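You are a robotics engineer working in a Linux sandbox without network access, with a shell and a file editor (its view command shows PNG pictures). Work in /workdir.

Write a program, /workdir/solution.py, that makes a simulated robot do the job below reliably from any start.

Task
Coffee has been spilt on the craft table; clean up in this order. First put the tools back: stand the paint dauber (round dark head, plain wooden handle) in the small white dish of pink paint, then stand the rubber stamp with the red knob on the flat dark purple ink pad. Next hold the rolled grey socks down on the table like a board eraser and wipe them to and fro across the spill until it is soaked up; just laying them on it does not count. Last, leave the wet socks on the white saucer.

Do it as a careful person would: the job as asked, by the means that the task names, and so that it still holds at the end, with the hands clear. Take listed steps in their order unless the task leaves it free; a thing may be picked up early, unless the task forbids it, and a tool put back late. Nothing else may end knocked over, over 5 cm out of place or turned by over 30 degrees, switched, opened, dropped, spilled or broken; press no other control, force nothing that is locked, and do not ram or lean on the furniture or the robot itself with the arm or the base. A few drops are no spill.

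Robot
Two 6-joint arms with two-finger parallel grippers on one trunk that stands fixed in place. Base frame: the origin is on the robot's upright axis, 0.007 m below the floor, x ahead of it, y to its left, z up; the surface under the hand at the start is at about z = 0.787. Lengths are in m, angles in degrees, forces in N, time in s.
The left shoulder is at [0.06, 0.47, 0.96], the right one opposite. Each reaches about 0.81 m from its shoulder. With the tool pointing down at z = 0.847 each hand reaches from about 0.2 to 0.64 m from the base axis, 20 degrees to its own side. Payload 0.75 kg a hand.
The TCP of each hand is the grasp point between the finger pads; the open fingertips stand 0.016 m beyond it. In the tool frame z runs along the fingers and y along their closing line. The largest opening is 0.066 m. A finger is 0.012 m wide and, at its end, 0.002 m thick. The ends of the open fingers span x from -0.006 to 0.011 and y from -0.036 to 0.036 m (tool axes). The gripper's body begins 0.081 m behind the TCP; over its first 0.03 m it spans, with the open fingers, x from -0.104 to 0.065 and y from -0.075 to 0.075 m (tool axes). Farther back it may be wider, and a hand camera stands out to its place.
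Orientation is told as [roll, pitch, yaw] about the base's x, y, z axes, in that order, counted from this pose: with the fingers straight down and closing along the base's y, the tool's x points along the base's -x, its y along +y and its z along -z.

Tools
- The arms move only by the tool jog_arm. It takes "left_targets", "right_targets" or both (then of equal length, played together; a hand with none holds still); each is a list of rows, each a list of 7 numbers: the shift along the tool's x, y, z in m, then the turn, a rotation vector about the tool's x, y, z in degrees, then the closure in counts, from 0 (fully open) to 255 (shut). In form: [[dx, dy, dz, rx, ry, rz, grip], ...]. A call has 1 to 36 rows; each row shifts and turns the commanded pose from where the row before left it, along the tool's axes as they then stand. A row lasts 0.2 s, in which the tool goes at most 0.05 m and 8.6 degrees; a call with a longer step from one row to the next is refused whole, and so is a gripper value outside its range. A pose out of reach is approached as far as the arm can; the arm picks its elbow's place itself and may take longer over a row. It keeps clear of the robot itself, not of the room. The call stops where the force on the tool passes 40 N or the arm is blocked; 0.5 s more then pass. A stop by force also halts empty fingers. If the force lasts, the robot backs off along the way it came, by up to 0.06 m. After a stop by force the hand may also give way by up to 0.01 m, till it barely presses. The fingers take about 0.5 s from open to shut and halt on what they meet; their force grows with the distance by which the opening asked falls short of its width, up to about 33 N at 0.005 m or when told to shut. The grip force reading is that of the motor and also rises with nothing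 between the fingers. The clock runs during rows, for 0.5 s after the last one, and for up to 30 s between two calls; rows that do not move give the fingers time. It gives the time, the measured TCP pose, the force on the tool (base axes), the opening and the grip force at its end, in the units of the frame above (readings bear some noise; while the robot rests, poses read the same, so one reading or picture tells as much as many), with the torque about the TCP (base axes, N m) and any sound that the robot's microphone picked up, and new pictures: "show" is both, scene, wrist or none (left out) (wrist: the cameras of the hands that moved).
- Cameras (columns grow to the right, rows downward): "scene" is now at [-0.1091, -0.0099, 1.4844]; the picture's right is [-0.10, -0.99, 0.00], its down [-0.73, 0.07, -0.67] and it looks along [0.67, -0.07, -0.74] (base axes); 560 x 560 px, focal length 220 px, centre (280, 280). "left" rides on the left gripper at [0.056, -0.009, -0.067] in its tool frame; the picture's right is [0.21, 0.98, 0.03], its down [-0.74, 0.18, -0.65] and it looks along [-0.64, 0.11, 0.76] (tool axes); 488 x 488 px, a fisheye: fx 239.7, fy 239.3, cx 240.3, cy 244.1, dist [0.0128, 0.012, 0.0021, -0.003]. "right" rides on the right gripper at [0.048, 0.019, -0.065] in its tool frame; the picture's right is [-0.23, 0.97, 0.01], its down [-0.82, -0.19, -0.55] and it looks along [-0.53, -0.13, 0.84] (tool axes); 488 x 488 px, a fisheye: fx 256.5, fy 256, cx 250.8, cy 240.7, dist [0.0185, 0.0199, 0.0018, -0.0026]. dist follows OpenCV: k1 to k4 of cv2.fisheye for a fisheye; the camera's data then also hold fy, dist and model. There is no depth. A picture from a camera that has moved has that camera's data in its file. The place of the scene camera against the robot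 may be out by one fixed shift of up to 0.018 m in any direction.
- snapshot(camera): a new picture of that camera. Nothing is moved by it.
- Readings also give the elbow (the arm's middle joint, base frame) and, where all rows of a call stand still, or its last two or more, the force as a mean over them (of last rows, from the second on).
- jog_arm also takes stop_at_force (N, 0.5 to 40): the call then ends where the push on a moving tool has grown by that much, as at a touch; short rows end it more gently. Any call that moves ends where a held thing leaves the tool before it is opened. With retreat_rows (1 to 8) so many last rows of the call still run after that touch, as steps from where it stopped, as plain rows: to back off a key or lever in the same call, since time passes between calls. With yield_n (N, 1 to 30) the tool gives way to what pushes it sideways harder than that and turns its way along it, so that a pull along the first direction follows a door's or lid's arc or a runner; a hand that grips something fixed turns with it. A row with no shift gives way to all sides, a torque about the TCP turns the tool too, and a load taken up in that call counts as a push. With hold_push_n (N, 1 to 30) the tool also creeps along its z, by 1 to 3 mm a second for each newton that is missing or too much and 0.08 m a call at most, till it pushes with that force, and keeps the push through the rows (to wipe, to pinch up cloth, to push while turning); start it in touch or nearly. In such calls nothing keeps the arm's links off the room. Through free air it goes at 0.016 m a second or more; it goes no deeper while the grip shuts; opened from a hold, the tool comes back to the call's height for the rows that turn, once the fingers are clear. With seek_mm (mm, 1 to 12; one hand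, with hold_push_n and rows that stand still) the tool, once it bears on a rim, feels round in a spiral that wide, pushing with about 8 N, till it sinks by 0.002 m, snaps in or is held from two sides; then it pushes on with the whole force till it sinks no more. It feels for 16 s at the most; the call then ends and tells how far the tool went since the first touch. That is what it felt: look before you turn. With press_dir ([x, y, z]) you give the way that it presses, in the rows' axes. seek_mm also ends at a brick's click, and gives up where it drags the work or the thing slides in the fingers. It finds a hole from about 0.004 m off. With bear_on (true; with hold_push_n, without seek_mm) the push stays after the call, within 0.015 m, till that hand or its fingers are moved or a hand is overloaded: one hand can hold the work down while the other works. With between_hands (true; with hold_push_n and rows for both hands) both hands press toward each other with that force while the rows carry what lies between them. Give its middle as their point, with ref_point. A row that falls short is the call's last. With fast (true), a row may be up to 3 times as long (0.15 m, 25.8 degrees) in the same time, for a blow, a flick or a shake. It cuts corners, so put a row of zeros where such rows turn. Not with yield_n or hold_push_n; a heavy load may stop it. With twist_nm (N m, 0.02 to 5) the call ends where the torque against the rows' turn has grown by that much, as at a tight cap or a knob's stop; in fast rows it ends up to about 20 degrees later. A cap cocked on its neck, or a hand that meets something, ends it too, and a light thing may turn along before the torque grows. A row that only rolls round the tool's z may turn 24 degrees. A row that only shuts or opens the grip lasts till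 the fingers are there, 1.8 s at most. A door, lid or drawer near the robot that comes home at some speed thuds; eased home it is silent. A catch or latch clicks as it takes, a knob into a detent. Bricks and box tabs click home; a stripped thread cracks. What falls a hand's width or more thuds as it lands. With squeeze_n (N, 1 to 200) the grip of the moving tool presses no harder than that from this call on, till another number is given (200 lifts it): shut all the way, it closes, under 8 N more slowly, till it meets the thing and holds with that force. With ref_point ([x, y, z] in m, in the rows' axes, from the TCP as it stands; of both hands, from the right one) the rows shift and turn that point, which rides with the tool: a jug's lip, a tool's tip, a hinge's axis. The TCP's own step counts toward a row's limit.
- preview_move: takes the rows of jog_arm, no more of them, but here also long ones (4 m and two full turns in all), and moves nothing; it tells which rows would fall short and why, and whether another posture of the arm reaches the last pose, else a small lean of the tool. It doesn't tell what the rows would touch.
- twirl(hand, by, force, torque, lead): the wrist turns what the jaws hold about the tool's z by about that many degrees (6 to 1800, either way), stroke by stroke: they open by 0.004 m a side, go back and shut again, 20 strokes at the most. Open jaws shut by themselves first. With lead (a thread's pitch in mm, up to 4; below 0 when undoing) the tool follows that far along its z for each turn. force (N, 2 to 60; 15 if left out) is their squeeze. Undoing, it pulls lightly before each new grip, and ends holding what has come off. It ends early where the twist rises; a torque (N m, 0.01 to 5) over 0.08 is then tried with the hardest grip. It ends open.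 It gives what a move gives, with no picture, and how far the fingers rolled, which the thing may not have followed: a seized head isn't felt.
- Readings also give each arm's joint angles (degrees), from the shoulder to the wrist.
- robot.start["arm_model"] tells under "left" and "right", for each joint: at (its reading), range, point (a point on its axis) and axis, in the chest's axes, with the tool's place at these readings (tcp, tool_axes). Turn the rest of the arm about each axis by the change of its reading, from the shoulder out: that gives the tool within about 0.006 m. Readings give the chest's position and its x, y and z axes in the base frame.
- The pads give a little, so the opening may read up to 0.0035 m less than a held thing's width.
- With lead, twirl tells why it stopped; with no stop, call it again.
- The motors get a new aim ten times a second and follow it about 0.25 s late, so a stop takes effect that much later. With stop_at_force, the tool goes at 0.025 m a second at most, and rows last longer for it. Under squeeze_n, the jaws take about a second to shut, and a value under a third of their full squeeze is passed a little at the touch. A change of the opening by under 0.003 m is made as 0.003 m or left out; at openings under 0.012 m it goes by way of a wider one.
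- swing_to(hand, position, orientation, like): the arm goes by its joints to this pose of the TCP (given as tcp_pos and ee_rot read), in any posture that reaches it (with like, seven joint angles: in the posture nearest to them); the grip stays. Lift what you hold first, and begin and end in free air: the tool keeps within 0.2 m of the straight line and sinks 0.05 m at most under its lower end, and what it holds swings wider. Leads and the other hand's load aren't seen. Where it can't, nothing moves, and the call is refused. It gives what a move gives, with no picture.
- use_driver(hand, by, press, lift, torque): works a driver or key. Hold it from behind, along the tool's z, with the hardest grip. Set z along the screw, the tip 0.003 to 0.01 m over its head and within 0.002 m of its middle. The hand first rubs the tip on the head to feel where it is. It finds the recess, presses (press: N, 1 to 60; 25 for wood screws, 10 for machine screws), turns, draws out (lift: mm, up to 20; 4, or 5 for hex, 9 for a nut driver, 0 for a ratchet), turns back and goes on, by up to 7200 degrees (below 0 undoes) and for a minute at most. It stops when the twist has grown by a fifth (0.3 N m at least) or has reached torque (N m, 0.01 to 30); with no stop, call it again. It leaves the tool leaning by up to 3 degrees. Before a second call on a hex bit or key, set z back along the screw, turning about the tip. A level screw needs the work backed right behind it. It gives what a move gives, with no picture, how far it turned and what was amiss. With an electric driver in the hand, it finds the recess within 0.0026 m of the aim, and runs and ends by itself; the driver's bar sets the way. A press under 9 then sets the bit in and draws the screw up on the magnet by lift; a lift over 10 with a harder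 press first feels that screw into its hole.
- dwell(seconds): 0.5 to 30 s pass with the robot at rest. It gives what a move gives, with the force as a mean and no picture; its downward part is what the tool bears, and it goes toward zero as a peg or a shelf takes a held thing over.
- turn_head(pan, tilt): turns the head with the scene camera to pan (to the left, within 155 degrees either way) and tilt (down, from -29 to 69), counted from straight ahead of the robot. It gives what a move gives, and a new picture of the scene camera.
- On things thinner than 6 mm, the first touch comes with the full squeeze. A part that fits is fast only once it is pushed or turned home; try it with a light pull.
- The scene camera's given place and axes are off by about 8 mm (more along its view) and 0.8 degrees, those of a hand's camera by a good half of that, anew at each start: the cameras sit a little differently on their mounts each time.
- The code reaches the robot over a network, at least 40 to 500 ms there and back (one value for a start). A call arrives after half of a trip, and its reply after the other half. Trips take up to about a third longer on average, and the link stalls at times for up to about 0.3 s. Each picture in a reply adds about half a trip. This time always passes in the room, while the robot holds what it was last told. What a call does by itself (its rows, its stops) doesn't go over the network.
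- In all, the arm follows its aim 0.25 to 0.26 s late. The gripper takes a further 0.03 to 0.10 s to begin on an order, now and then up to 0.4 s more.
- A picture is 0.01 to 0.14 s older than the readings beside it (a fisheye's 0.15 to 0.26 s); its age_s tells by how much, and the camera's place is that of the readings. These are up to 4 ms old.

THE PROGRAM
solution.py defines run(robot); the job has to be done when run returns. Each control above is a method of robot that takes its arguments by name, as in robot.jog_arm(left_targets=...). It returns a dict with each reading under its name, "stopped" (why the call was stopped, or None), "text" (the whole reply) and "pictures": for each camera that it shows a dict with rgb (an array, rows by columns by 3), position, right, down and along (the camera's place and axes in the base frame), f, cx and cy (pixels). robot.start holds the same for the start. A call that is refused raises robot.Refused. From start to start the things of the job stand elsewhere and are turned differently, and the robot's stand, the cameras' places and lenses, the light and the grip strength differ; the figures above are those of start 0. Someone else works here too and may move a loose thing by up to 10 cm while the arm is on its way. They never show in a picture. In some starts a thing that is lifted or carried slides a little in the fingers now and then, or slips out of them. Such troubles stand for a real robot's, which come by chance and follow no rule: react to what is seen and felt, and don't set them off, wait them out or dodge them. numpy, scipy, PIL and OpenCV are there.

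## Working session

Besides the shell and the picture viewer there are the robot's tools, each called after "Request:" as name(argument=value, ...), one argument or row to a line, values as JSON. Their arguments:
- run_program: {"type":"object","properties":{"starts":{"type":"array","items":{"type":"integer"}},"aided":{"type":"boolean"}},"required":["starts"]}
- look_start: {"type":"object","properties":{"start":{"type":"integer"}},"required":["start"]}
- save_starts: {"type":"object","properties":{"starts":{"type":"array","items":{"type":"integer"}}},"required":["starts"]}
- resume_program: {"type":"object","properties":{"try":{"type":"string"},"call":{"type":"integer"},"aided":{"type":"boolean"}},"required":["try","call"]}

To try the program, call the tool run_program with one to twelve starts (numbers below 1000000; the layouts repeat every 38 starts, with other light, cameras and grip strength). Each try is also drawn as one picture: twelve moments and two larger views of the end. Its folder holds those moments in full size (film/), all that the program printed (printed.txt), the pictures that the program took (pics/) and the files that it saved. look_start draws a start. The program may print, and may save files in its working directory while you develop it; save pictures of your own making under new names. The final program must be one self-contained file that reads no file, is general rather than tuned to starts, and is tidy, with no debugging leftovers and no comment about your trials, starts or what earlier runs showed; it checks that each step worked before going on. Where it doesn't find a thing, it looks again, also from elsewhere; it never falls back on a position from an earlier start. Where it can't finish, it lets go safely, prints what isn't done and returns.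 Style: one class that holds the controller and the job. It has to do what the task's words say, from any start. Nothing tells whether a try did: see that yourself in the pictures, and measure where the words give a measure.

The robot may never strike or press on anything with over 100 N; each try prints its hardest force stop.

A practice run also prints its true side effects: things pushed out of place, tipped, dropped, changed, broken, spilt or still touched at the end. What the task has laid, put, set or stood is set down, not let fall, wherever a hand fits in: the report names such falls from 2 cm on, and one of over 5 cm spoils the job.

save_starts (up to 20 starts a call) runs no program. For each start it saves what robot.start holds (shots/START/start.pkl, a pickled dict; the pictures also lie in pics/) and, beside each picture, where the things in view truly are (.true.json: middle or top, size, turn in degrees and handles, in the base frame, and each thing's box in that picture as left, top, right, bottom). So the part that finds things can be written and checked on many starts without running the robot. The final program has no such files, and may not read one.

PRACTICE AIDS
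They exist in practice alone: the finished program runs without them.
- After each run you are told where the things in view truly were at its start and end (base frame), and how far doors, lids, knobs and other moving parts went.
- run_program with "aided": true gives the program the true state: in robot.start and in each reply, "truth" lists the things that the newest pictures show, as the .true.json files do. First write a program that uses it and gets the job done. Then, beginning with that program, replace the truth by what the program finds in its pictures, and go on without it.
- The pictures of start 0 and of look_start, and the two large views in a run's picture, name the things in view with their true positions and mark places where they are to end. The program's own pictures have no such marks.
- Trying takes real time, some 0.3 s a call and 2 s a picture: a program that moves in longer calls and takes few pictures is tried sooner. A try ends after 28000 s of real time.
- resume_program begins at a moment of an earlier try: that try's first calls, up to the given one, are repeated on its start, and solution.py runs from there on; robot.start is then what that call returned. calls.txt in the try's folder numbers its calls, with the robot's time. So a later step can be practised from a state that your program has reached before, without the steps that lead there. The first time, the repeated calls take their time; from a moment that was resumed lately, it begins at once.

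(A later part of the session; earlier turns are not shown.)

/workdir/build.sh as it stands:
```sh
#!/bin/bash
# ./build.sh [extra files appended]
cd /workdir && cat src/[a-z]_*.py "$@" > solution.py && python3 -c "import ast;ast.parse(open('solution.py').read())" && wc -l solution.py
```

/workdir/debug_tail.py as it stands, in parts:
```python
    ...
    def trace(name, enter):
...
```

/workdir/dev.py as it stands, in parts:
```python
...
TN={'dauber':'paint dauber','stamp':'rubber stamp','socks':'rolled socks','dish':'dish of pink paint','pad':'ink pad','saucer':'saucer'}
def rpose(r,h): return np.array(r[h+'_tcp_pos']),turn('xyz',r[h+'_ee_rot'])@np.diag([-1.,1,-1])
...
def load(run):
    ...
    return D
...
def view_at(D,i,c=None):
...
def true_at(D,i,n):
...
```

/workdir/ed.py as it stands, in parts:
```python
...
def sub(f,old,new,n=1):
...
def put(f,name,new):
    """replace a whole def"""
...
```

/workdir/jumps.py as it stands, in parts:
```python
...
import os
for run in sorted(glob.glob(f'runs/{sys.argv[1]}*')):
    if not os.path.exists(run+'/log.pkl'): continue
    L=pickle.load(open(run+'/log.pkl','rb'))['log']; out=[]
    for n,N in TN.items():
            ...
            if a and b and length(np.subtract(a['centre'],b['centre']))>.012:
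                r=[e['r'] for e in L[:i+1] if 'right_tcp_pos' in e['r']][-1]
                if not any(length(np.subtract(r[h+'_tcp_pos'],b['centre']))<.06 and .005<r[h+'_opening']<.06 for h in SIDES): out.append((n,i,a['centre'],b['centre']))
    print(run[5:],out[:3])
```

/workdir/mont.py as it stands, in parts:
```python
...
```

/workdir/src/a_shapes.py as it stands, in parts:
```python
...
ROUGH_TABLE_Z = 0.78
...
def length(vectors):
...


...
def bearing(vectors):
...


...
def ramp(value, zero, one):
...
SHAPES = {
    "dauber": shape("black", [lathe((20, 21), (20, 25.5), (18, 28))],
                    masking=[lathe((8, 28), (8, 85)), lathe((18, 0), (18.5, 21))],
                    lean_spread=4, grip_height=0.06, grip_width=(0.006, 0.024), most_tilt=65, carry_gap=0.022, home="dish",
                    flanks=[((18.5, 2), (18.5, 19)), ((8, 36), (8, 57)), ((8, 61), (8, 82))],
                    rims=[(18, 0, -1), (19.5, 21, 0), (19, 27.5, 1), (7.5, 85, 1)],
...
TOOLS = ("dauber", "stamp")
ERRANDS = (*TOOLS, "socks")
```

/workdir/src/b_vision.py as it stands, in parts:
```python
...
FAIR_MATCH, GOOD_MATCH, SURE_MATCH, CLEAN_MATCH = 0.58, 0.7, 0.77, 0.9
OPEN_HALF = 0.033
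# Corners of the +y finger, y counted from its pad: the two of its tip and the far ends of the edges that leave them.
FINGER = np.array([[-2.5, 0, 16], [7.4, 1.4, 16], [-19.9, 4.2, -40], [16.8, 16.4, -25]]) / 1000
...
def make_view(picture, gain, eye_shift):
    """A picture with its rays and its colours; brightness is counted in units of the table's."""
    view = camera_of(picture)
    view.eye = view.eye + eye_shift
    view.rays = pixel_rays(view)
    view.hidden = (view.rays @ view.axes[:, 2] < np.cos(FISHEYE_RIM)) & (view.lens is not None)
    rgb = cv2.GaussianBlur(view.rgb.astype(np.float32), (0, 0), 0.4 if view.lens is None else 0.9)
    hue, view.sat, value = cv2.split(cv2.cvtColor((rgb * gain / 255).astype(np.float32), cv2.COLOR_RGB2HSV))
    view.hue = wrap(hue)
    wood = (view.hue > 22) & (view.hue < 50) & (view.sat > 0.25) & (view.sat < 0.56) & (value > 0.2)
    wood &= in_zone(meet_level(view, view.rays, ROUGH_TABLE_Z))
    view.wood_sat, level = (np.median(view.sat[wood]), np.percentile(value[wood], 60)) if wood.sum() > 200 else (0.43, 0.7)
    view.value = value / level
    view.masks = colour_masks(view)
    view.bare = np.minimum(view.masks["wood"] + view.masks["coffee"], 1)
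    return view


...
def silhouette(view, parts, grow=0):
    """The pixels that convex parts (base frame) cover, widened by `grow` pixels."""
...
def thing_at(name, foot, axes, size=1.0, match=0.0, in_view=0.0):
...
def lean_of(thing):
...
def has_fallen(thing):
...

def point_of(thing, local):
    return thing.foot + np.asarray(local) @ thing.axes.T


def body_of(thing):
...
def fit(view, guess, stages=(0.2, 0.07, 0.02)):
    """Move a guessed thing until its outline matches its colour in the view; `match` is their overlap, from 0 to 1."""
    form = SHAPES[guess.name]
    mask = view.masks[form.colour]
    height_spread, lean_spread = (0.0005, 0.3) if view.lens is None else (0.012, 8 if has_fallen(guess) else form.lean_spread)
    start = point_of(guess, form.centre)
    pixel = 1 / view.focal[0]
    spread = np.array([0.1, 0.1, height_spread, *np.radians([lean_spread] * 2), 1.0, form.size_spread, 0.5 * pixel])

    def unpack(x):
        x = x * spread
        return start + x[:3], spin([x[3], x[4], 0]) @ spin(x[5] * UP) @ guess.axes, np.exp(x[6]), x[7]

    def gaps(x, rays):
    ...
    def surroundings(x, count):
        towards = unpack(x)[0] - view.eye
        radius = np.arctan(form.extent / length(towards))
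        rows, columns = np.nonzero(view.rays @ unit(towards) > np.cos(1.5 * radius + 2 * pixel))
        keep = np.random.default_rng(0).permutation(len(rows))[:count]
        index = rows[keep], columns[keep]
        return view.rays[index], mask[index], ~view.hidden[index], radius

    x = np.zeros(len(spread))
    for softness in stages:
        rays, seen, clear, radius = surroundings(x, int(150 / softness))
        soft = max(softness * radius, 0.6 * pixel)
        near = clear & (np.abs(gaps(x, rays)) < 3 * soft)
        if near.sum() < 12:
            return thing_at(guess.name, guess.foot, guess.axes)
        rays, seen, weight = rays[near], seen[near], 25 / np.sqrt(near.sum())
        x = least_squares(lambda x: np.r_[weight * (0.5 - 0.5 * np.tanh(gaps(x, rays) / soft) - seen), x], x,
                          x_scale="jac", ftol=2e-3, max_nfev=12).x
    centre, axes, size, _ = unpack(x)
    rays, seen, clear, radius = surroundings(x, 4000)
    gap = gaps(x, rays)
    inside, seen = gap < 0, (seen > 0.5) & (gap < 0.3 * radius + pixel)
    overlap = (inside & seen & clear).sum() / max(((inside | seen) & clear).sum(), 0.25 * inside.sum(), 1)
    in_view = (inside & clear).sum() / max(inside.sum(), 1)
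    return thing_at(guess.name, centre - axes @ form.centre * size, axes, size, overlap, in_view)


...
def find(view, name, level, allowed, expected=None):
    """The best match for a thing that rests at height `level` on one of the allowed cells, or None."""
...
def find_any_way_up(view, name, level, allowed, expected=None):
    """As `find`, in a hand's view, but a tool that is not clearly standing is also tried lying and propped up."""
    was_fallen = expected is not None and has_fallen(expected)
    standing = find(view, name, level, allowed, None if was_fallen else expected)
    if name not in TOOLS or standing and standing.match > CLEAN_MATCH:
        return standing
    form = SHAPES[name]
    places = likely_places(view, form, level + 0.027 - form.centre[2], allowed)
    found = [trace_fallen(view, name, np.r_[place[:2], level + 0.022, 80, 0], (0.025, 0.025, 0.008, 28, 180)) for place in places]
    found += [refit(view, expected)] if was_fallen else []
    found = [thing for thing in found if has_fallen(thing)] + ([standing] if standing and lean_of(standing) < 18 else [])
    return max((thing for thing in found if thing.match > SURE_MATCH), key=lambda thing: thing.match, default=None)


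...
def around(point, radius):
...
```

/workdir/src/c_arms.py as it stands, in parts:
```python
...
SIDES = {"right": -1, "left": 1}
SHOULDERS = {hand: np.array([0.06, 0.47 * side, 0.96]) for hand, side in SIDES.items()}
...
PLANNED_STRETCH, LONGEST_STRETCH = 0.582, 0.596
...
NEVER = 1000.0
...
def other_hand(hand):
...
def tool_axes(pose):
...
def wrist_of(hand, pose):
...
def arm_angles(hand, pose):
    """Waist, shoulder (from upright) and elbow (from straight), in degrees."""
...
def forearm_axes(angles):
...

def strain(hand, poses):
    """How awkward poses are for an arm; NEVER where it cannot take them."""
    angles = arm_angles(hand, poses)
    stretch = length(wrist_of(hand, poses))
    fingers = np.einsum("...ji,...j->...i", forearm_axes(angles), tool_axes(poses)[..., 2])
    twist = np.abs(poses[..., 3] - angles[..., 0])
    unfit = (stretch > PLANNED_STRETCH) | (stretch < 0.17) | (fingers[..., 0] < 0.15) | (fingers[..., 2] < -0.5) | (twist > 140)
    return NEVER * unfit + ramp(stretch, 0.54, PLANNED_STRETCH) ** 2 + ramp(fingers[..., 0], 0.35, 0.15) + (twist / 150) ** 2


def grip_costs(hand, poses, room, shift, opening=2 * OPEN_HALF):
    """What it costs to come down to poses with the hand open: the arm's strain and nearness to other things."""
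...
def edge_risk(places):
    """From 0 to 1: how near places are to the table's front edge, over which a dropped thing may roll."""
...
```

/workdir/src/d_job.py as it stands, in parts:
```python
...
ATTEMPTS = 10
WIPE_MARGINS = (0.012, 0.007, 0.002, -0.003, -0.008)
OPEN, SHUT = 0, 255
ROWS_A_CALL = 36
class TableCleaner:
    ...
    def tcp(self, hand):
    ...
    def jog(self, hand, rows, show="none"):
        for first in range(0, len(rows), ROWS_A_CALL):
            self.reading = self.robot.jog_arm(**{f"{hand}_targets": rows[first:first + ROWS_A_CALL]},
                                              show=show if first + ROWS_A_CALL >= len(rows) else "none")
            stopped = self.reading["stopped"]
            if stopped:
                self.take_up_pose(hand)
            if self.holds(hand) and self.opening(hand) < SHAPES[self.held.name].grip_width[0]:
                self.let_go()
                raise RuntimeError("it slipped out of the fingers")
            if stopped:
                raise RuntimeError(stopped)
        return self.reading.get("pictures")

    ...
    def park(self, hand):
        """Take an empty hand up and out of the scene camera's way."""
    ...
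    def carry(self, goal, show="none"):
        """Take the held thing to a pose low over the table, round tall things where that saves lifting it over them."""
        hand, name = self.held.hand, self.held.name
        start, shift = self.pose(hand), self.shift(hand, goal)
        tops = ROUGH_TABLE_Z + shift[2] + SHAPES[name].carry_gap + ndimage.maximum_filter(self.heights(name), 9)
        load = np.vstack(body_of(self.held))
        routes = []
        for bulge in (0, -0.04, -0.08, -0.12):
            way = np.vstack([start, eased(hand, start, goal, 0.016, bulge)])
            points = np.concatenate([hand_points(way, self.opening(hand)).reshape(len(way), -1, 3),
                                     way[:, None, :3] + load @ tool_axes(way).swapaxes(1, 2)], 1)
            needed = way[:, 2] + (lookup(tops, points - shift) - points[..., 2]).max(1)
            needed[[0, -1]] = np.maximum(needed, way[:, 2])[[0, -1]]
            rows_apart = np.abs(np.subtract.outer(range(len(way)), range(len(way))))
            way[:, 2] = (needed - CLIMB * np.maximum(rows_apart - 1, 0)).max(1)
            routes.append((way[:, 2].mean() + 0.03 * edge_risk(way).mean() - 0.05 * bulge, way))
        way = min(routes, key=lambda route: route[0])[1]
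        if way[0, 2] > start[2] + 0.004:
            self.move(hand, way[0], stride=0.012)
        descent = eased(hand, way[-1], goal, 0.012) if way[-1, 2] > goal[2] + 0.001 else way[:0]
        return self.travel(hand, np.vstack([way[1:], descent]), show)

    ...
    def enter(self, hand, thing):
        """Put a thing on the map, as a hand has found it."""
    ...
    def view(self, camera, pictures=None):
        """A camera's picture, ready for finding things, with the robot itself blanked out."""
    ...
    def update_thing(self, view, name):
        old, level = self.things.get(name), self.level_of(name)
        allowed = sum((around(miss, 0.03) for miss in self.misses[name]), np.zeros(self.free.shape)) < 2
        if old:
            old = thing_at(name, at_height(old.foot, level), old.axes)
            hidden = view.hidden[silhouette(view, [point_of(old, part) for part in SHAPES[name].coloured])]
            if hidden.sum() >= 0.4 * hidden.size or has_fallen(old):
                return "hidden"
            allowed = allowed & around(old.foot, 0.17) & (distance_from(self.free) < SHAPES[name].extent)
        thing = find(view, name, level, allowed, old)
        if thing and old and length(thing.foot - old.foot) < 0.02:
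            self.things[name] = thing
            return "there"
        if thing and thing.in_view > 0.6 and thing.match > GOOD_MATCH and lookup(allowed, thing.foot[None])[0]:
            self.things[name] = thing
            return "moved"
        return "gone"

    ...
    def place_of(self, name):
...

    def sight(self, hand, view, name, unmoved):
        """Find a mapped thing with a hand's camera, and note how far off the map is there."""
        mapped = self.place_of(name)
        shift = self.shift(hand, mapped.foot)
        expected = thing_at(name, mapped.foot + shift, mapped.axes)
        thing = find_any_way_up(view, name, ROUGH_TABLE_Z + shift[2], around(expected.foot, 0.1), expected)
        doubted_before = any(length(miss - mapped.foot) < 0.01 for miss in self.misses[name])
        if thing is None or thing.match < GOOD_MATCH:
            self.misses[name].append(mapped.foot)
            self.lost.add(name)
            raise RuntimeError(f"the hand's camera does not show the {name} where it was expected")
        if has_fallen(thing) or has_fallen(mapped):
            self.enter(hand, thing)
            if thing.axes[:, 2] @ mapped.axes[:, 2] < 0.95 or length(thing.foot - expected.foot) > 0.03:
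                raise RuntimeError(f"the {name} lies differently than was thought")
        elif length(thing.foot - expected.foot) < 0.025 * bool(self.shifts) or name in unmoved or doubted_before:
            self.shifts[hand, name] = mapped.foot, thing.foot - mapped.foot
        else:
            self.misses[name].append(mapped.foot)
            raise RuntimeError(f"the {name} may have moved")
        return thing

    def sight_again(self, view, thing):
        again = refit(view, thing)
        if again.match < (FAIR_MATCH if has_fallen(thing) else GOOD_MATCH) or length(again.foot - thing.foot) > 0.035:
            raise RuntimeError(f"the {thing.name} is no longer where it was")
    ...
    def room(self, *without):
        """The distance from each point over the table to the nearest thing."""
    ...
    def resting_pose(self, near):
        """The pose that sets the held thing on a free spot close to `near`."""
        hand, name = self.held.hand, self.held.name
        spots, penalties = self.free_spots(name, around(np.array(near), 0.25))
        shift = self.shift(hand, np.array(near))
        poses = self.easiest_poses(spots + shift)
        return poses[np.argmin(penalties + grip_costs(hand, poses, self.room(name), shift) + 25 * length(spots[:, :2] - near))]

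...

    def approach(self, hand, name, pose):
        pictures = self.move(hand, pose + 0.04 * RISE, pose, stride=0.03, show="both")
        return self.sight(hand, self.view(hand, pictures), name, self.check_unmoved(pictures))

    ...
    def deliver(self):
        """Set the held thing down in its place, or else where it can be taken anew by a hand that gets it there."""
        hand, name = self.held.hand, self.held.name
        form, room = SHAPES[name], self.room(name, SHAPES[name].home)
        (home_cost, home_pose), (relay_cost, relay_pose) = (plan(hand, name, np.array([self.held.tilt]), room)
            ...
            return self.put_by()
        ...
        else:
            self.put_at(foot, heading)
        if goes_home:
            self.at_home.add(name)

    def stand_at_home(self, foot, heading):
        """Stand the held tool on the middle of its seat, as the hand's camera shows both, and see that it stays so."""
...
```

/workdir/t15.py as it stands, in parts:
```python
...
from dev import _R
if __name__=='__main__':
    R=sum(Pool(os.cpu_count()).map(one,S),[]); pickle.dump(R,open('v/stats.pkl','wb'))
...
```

```bash
cd /workdir && sed -i "s/L=pickle.load(open(run+'\/log.pkl','rb'))\['log'\]; out=\[\]/L=pickle.load(open(run+'\/log.pkl','rb')); L=L['log'] if isinstance(L,dict) else L; out=[]/" jumps.py && python3 jumps.py 00[458]; cat > e1.py <<'E'
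from ed import *
put('b','colour_masks','''
def colour_masks(view, pixels=..., slack=0):
    """How much each pixel has each colour, from 0 to 1; a slack from -1 to 1 narrows or widens the things' colours."""
    hue, sat, value = view.hue[pixels], view.sat[pixels], view.value[pixels]
    brown, pale = ramp(hue, 2, 7) * ramp(hue, 52, 46), ramp(sat, 0.28, 0.17)
    darkness = value * (1 + sat) - 0.1 * slack
    if view.lens is None:
        black = ramp(darkness, 0.92, 0.62)
    else:
        black = ramp(darkness, 0.72, 0.52) * ramp(value * (sat - 0.25), 0.06, 0.02)
    return {
        "black": black,
        "red": ramp(hue - 7 * slack, 13, 9) * ramp(hue, -19, -14) * ramp(sat, 0.4, 0.52) * ramp(value, 0.08, 0.16),
        "pink": ramp(hue - 6 * slack, -2, -10) * ramp(hue, -65, -55) * ramp(sat, 0.22, 0.38) * ramp(value, 0.3, 0.45),
        "purple": ramp(hue, -60, -75) * ramp(hue, -122, -114) * ramp(sat + 0.08 * slack, 0.3, 0.42) * ramp(value, 0.08, 0.16),
        "grey": pale * ramp(value, 0.1, 0.2) * ramp(value - 0.33 * np.minimum(slack, 0.4), 1.05, 0.95),
        "white": pale * ramp(value + 0.25 * slack, 0.7, 0.9),
        "dark": ramp(value * (0.6 + sat), 0.55, 0.4),
        "tan": ramp(hue, -50, -40) * ramp(hue, 80, 68) * ramp(sat, 0.13, 0.21) * ramp(sat, 0.8, 0.72) * ramp(value, 0.3, 0.42),
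        "coffee": brown * ramp(sat - view.wood_sat, 0.07, 0.15) * ramp(value, 0.2, 0.3),
        "wood": brown * ramp(hue, 17, 23) * ramp(np.abs(sat - view.wood_sat), 0.16, 0.1) * ramp(value, 0.35, 0.45),
    }
''')
sub('b','''    mask = view.masks[form.colour]
    height_spread''','''    height_spread''')
sub('b','''        towards = unpack(x)[0] - view.eye
''','''        """Some of the rays about the thing, with its colour taken as widely as suits the outline best."""
        towards = unpack(x)[0] - view.eye
''')
sub('b','''        return view.rays[index], mask[index], ~view.hidden[index], radius
''','''        rays, clear = view.rays[index], ~view.hidden[index]
        gap, shades = gaps(x, rays), colour_masks(view, index, SLACKS[:, None])[form.colour]
        inside, seen = gap < 0, (shades > 0.5) & (gap < 0.3 * radius + pixel)
        overlaps = (inside & seen & clear).sum(1) / np.maximum(((inside | seen) & clear).sum(1), 0.25 * inside.sum() + 1)
        best = np.argmax(overlaps - 0.02 * np.abs(SLACKS))
        return SimpleNamespace(rays=rays, clear=clear, gap=gap, radius=radius, seen=shades[best], match=overlaps[best],
                               in_view=(inside & clear).sum() / max(inside.sum(), 1))
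''')
sub('b','''        rays, seen, clear, radius = surroundings(x, int(150 / softness))
        soft = max(softness * radius, 0.6 * pixel)
        near = clear & (np.abs(gaps(x, rays)) < 3 * soft)
''','''        patch = surroundings(x, int(150 / softness))
        soft = max(softness * patch.radius, 0.6 * pixel)
        near = patch.clear & (np.abs(patch.gap) < 3 * soft)
''')
sub('b','rays, seen, weight = rays[near], seen[near], 25','rays, seen, weight = patch.rays[near], patch.seen[near], 25')
sub('b','''    rays, seen, clear, radius = surroundings(x, 4000)
    gap = gaps(x, rays)
    inside, seen = gap < 0, (seen > 0.5) & (gap < 0.3 * radius + pixel)
    overlap = (inside & seen & clear).sum() / max(((inside | seen) & clear).sum(), 0.25 * inside.sum(), 1)
    in_view = (inside & clear).sum() / max(inside.sum(), 1)
    return thing_at(guess.name, centre - axes @ form.centre * size, axes, size, overlap, in_view)
''','''    patch = surroundings(x, 4000)
    return thing_at(guess.name, centre - axes @ form.centre * size, axes, size, patch.match, patch.in_view)
''')
sub('b','OPEN_HALF = 0.033\n','SLACKS = np.linspace(-1, 1, 9)\nOPEN_HALF = 0.033\n')
E
python3 e1.py; cat > t16.py <<'E'
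# refit every hand sighting and every scene survey of the given runs from the truth
from dev import *
from multiprocessing import Pool
import re,os
def one(run):
    D=load(run); T=open(f'runs/{run}/trace.txt').read(); out=[]
    for i,e in enumerate(D['log']):
        if not i or len(e['truth'])<6: continue
        for h in SIDES:
            if h not in e['pics'] or e['r'][h+'_opening']<.06: continue
            v=None
            for n in ERRANDS:
                U=e['truth'][TN[n]]; d=(np.array(U['centre'])-e['r'][h+'_tcp_pos'])@rpose(e['r'],h)[1]
                if length(d)<.15 and abs(d[1])<.03 and U['tilt']<20:
                    v=v or view_at(D,i,h); g=true_at(D,i,n); t=fit(v,g)
                    if t.match<.85: t=find(v,n,g.foot[2],around(g.foot,.06),g) or t
                    if t.in_view>.7: out.append((run,i,h,n,t.match,((t.foot-g.foot)*1000).round(),lean_of(t),t))
    for i in map(int,re.findall(r'#(\d+) scene.*\n(?: +<.*\n)* *wet',T)):
        v=view_at(D,i,'scene'); m=[m for m in D['maps'] if m[0]==i and len(m)>2][0]
        off=np.mean([m[5][n].foot-true_at(D,i,n).foot for n in('dish','pad','saucer')],0)
        for n in SHAPES:
            g=true_at(D,i,n); g.foot+=off
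            if n in ERRANDS and g.foot[2]>.802: continue
            t=fit(v,g); out.append((run,i,'scene',n,t.match,((t.foot-g.foot)*1000).round(),0,t)); v.hidden|=silhouette(v,body_of(t),1)
    return out
if __name__=='__main__':
    R=sum(Pool(2).map(one,[r[5:] for r in sorted(glob.glob(f'runs/{sys.argv[1]}*'))]),[]); pickle.dump(R,open('v/fits.pkl','wb'))
    for sc in (0,1):
        for n in SHAPES:
            X=sorted([r for r in R if r[3]==n and (r[2]=='scene')==sc and r[7].in_view>.6],key=lambda r:r[4])
            if X: print(sc,n,len(X),np.percentile([r[4] for r in X],[5,25,50]),[(r[0][2:].replace('start',''),r[1],round(float(r[4]),2),int(length(r[5]))) for r in X[:4]])
E
time OMP_NUM_THREADS=1 python3 t16.py 00[58]
```

```text
004_start10 []
004_start2 []
004_start6 []
005_start0 []
005_start1 []
005_start14 []
005_start19 [('dauber', 10, [0.308, -0.137, 0.883], [0.438, -0.148, 0.018]), ('dauber', 11, [0.438, -0.148, 0.018], [0.468, -0.165, 0.017])]
005_start4 []
005_start7 []
008_start0 []
008_start14 []
008_start16 []
008_start17 [('dauber', 45, [0.446, 0.377, 0.881], [0.524, 0.283, 0.807])]
008_start19 []
008_start5 []
008_start51 [('socks', 111, [0.386, 0.016, 0.808], [0.374, 0.025, 0.813]), ('socks', 120, [0.376, 0.024, 0.811], [0.371, 0.042, 0.822]), ('socks', 121, [0.371, 0.042, 0.822], [0.367, -0.005, 0.814])]
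008_start7 []
0 dauber 90 [0.927 0.95  0.962] [('8_17', 24, 0.91, 8), ('8_19', 26, 0.91, 2), ('8_0', 7, 0.92, 8), ('5_1', 6, 0.92, 1)]
0 stamp 64 [0.919 0.964 0.971] [('8_0', 43, 0.8, 35), ('8_19', 61, 0.91, 6), ('8_19', 55, 0.91, 10), ('8_51', 153, 0.92, 24)]
0 socks 138 [0.826 0.858 0.883] [('8_19', 60, 0.61, 106), ('8_19', 61, 0.63, 111), ('8_5', 161, 0.74, 53), ('8_51', 130, 0.81, 25)]
1 dauber 120 [0.82  0.879 0.925] [('8_17', 48, 0.21, 9), ('8_17', 58, 0.24, 9), ('5_4', 81, 0.8, 9), ('5_4', 91, 0.8, 9)]
1 stamp 130 [0.862 0.89  0.908] [('8_0', 59, 0.82, 2), ('8_0', 100, 0.82, 3), ('5_7', 127, 0.84, 1), ('5_7', 146, 0.85, 2)]
1 socks 107 [0.811 0.901 0.92 ] [('8_14', 3, 0.79, 16), ('8_14', 42, 0.79, 16), ('5_14', 3, 0.79, 16), ('5_14', 21, 0.79, 16)]
1 dish 44 [0.969 0.976 0.982] [('5_7', 23, 0.96, 4), ('5_0', 7, 0.97, 8), ('5_0', 9, 0.97, 8), ('5_0', 11, 0.97, 8)]
1 pad 66 [0.958 0.974 0.979] [('5_19', 38, 0.94, 3), ('8_19', 3, 0.95, 3), ('5_19', 23, 0.96, 3), ('5_19', 3, 0.96, 3)]
1 saucer 128 [0.973 0.987 0.99 ] [('8_5', 165, 0.97, 5), ('8_5', 107, 0.97, 5), ('8_5', 113, 0.97, 5), ('8_5', 125, 0.97, 5)]
real	0m39.685s
user	1m7.375s
sys	0m1.502s
```

```bash
cd /workdir && cat > e1.py <<'E'
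from ed import *
# the other hand is always out of the way
sub('d','''    def approach(self, hand, name, pose):
''','''    def approach(self, hand, name, pose):
        self.park(other_hand(hand))
''')
# falling short
sub('d','''            stopped = self.reading["stopped"]
''','''            stopped = self.reading["stopped"] or ("out of reach" in self.reading["text"] and "the arm could not take a pose")
''')
sub('d','''            if stopped:
                raise RuntimeError(stopped)
''','''            if stopped or length(self.tcp(hand)[0] - self.arms[hand].aim[0]) > 0.04 and first + ROWS_A_CALL >= len(rows):
                raise RuntimeError(stopped or "the hand was held up on its way")
''')
sub('d','''        for first in range(0, len(rows), ROWS_A_CALL):
            self.reading = self.robot.jog_arm(**{f"{hand}_targets": rows[first:first + ROWS_A_CALL]},
                                              show=show if first + ROWS_A_CALL >= len(rows) else "none")
''','''        while rows:
            batch, rows = rows[:ROWS_A_CALL], rows[ROWS_A_CALL:]
            self.reading = self.robot.jog_arm(**{f"{hand}_targets": batch}, show="none" if rows else show)
''')
sub('d','if stopped or length(self.tcp(hand)[0] - self.arms[hand].aim[0]) > 0.04 and first + ROWS_A_CALL >= len(rows):','if stopped or not rows and length(self.tcp(hand)[0] - self.arms[hand].aim[0]) > 0.045:')
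# wrist
sub('c','''def strain(hand, poses):
    """How awkward poses are for an arm; NEVER where it cannot take them."""
    angles = arm_angles(hand, poses)
    stretch = length(wrist_of(hand, poses))
    fingers = np.einsum("...ji,...j->...i", forearm_axes(angles), tool_axes(poses)[..., 2])
    twist = np.abs(poses[..., 3] - angles[..., 0])
''','''def wrist_bend(hand, poses):
    """The fingers' direction in the forearm's axes; the wrist locks up where its first part comes near zero."""
    return np.einsum("...ji,...j->...i", forearm_axes(arm_angles(hand, poses)), tool_axes(poses)[..., 2])


def strain(hand, poses):
    """How awkward poses are for an arm; NEVER where it cannot take them."""
    wrist, fingers = wrist_of(hand, poses), wrist_bend(hand, poses)
    stretch, twist = length(wrist), np.abs(poses[..., 3] - bearing(wrist))
''')
sub('d','for bulge in (0, -0.04, -0.08, -0.12):','for bulge in (0, -0.04, -0.08, -0.12, 0.04, 0.08, 0.12):')
sub('d','''            routes.append((way[:, 2].mean() + 0.03 * edge_risk(way).mean() - 0.05 * bulge, way))
''','''            unfit = ramp(wrist_bend(hand, way)[:, 0], 0.16, -0.5) + ramp(length(wrist_of(hand, way)), LONGEST_STRETCH, 0.62)
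            routes.append((way[:, 2].mean() + 0.03 * edge_risk(way).mean() + 0.05 * abs(bulge) + 3 * unfit.max(), way))
''')
sub('d','''        return poses[np.argmin(penalties + grip_costs(hand, poses, self.room(name), shift) + 25 * length(spots[:, :2] - near))]''',
'''        penalties = penalties + np.abs(poses[:, 3] - bearing(spots + shift - SHOULDERS[hand])) / 15
        return poses[np.argmin(penalties + grip_costs(hand, poses, self.room(name), shift) + 25 * length(spots[:, :2] - near))]''')
# sighting
put('d','sight','''
    def sight(self, hand, view, name, unmoved):
        """Find a mapped thing with a hand's camera, and note how far off the map is there."""
        mapped = self.place_of(name)
        shift = self.shift(hand, mapped.foot)
        expected = thing_at(name, mapped.foot + shift, mapped.axes)
        finder = find_any_way_up if has_fallen(mapped) else find
        thing = finder(view, name, ROUGH_TABLE_Z + shift[2], around(expected.foot, 0.1), expected)
        if not thing or thing.match < GOOD_MATCH or not (has_fallen(mapped) or stands_on(thing, ROUGH_TABLE_Z + shift[2])):
            self.misses[name].append(mapped.foot)
            self.lost.add(name)
            raise RuntimeError(f"the hand's camera does not show the {name} where it was expected")
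        surprise = length(thing.foot - expected.foot)
        doubted_before = any(length(miss - mapped.foot) < 0.01 for miss in self.misses[name])
        if has_fallen(mapped):
            self.enter(hand, thing)
            if thing.axes[:, 2] @ mapped.axes[:, 2] < 0.95 or surprise > 0.03:
                raise RuntimeError(f"the {name} lies differently than was thought")
        elif surprise < (0.035 if self.shifts else 0.07) or name in unmoved or doubted_before:
            self.shifts[hand, name] = mapped.foot, thing.foot - mapped.foot
        else:
            self.misses[name].append(mapped.foot)
            raise RuntimeError(f"the {name} may have moved")
        return thing
''')
sub('b','''def point_of(thing, local):''','''def stands_on(thing, level):
    """Whether a thing is upright on the table at this height, or on something flat that lies there."""
    return lean_of(thing) < 17 and -0.025 < thing.foot[2] - level < 0.04


def point_of(thing, local):''')
sub('b','''    if name not in TOOLS or standing and standing.match > CLEAN_MATCH:
        return standing
''','''    standing = standing if standing and stands_on(standing, level) else None
    if name not in TOOLS or standing and standing.match > 0.83:
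        return standing
''')
sub('b','([standing] if standing and lean_of(standing) < 18 else [])','([standing] if standing else [])')
sub('d','''        if goes_home:
            self.at_home.add(name)
''','''        if goes_home:
            self.at_home.add(name)
            self.things[name].foot = self.things[form.home].foot
''')
sub('d','if thing and old and length(thing.foot - old.foot) < 0.02:','if thing and old and length(thing.foot - old.foot) < (0.04 if name in self.at_home else 0.02):')
sub('d','WIPE_MARGINS = (0.012, 0.007, 0.002, -0.003, -0.008)','WIPE_MARGINS = (0.018, 0.011, 0.005, 0.0, -0.006)')
E
python3 e1.py && ./build.sh debug_tail.py
```

```text
1427 solution.py
```

```bash
cd /workdir && python3 - <<'E'
from ed import *
sub('d','surprise < (0.035 if self.shifts else 0.07)','self.shifts and surprise < 0.035')
E
./build.sh debug_tail.py
```

```text
1427 solution.py
```

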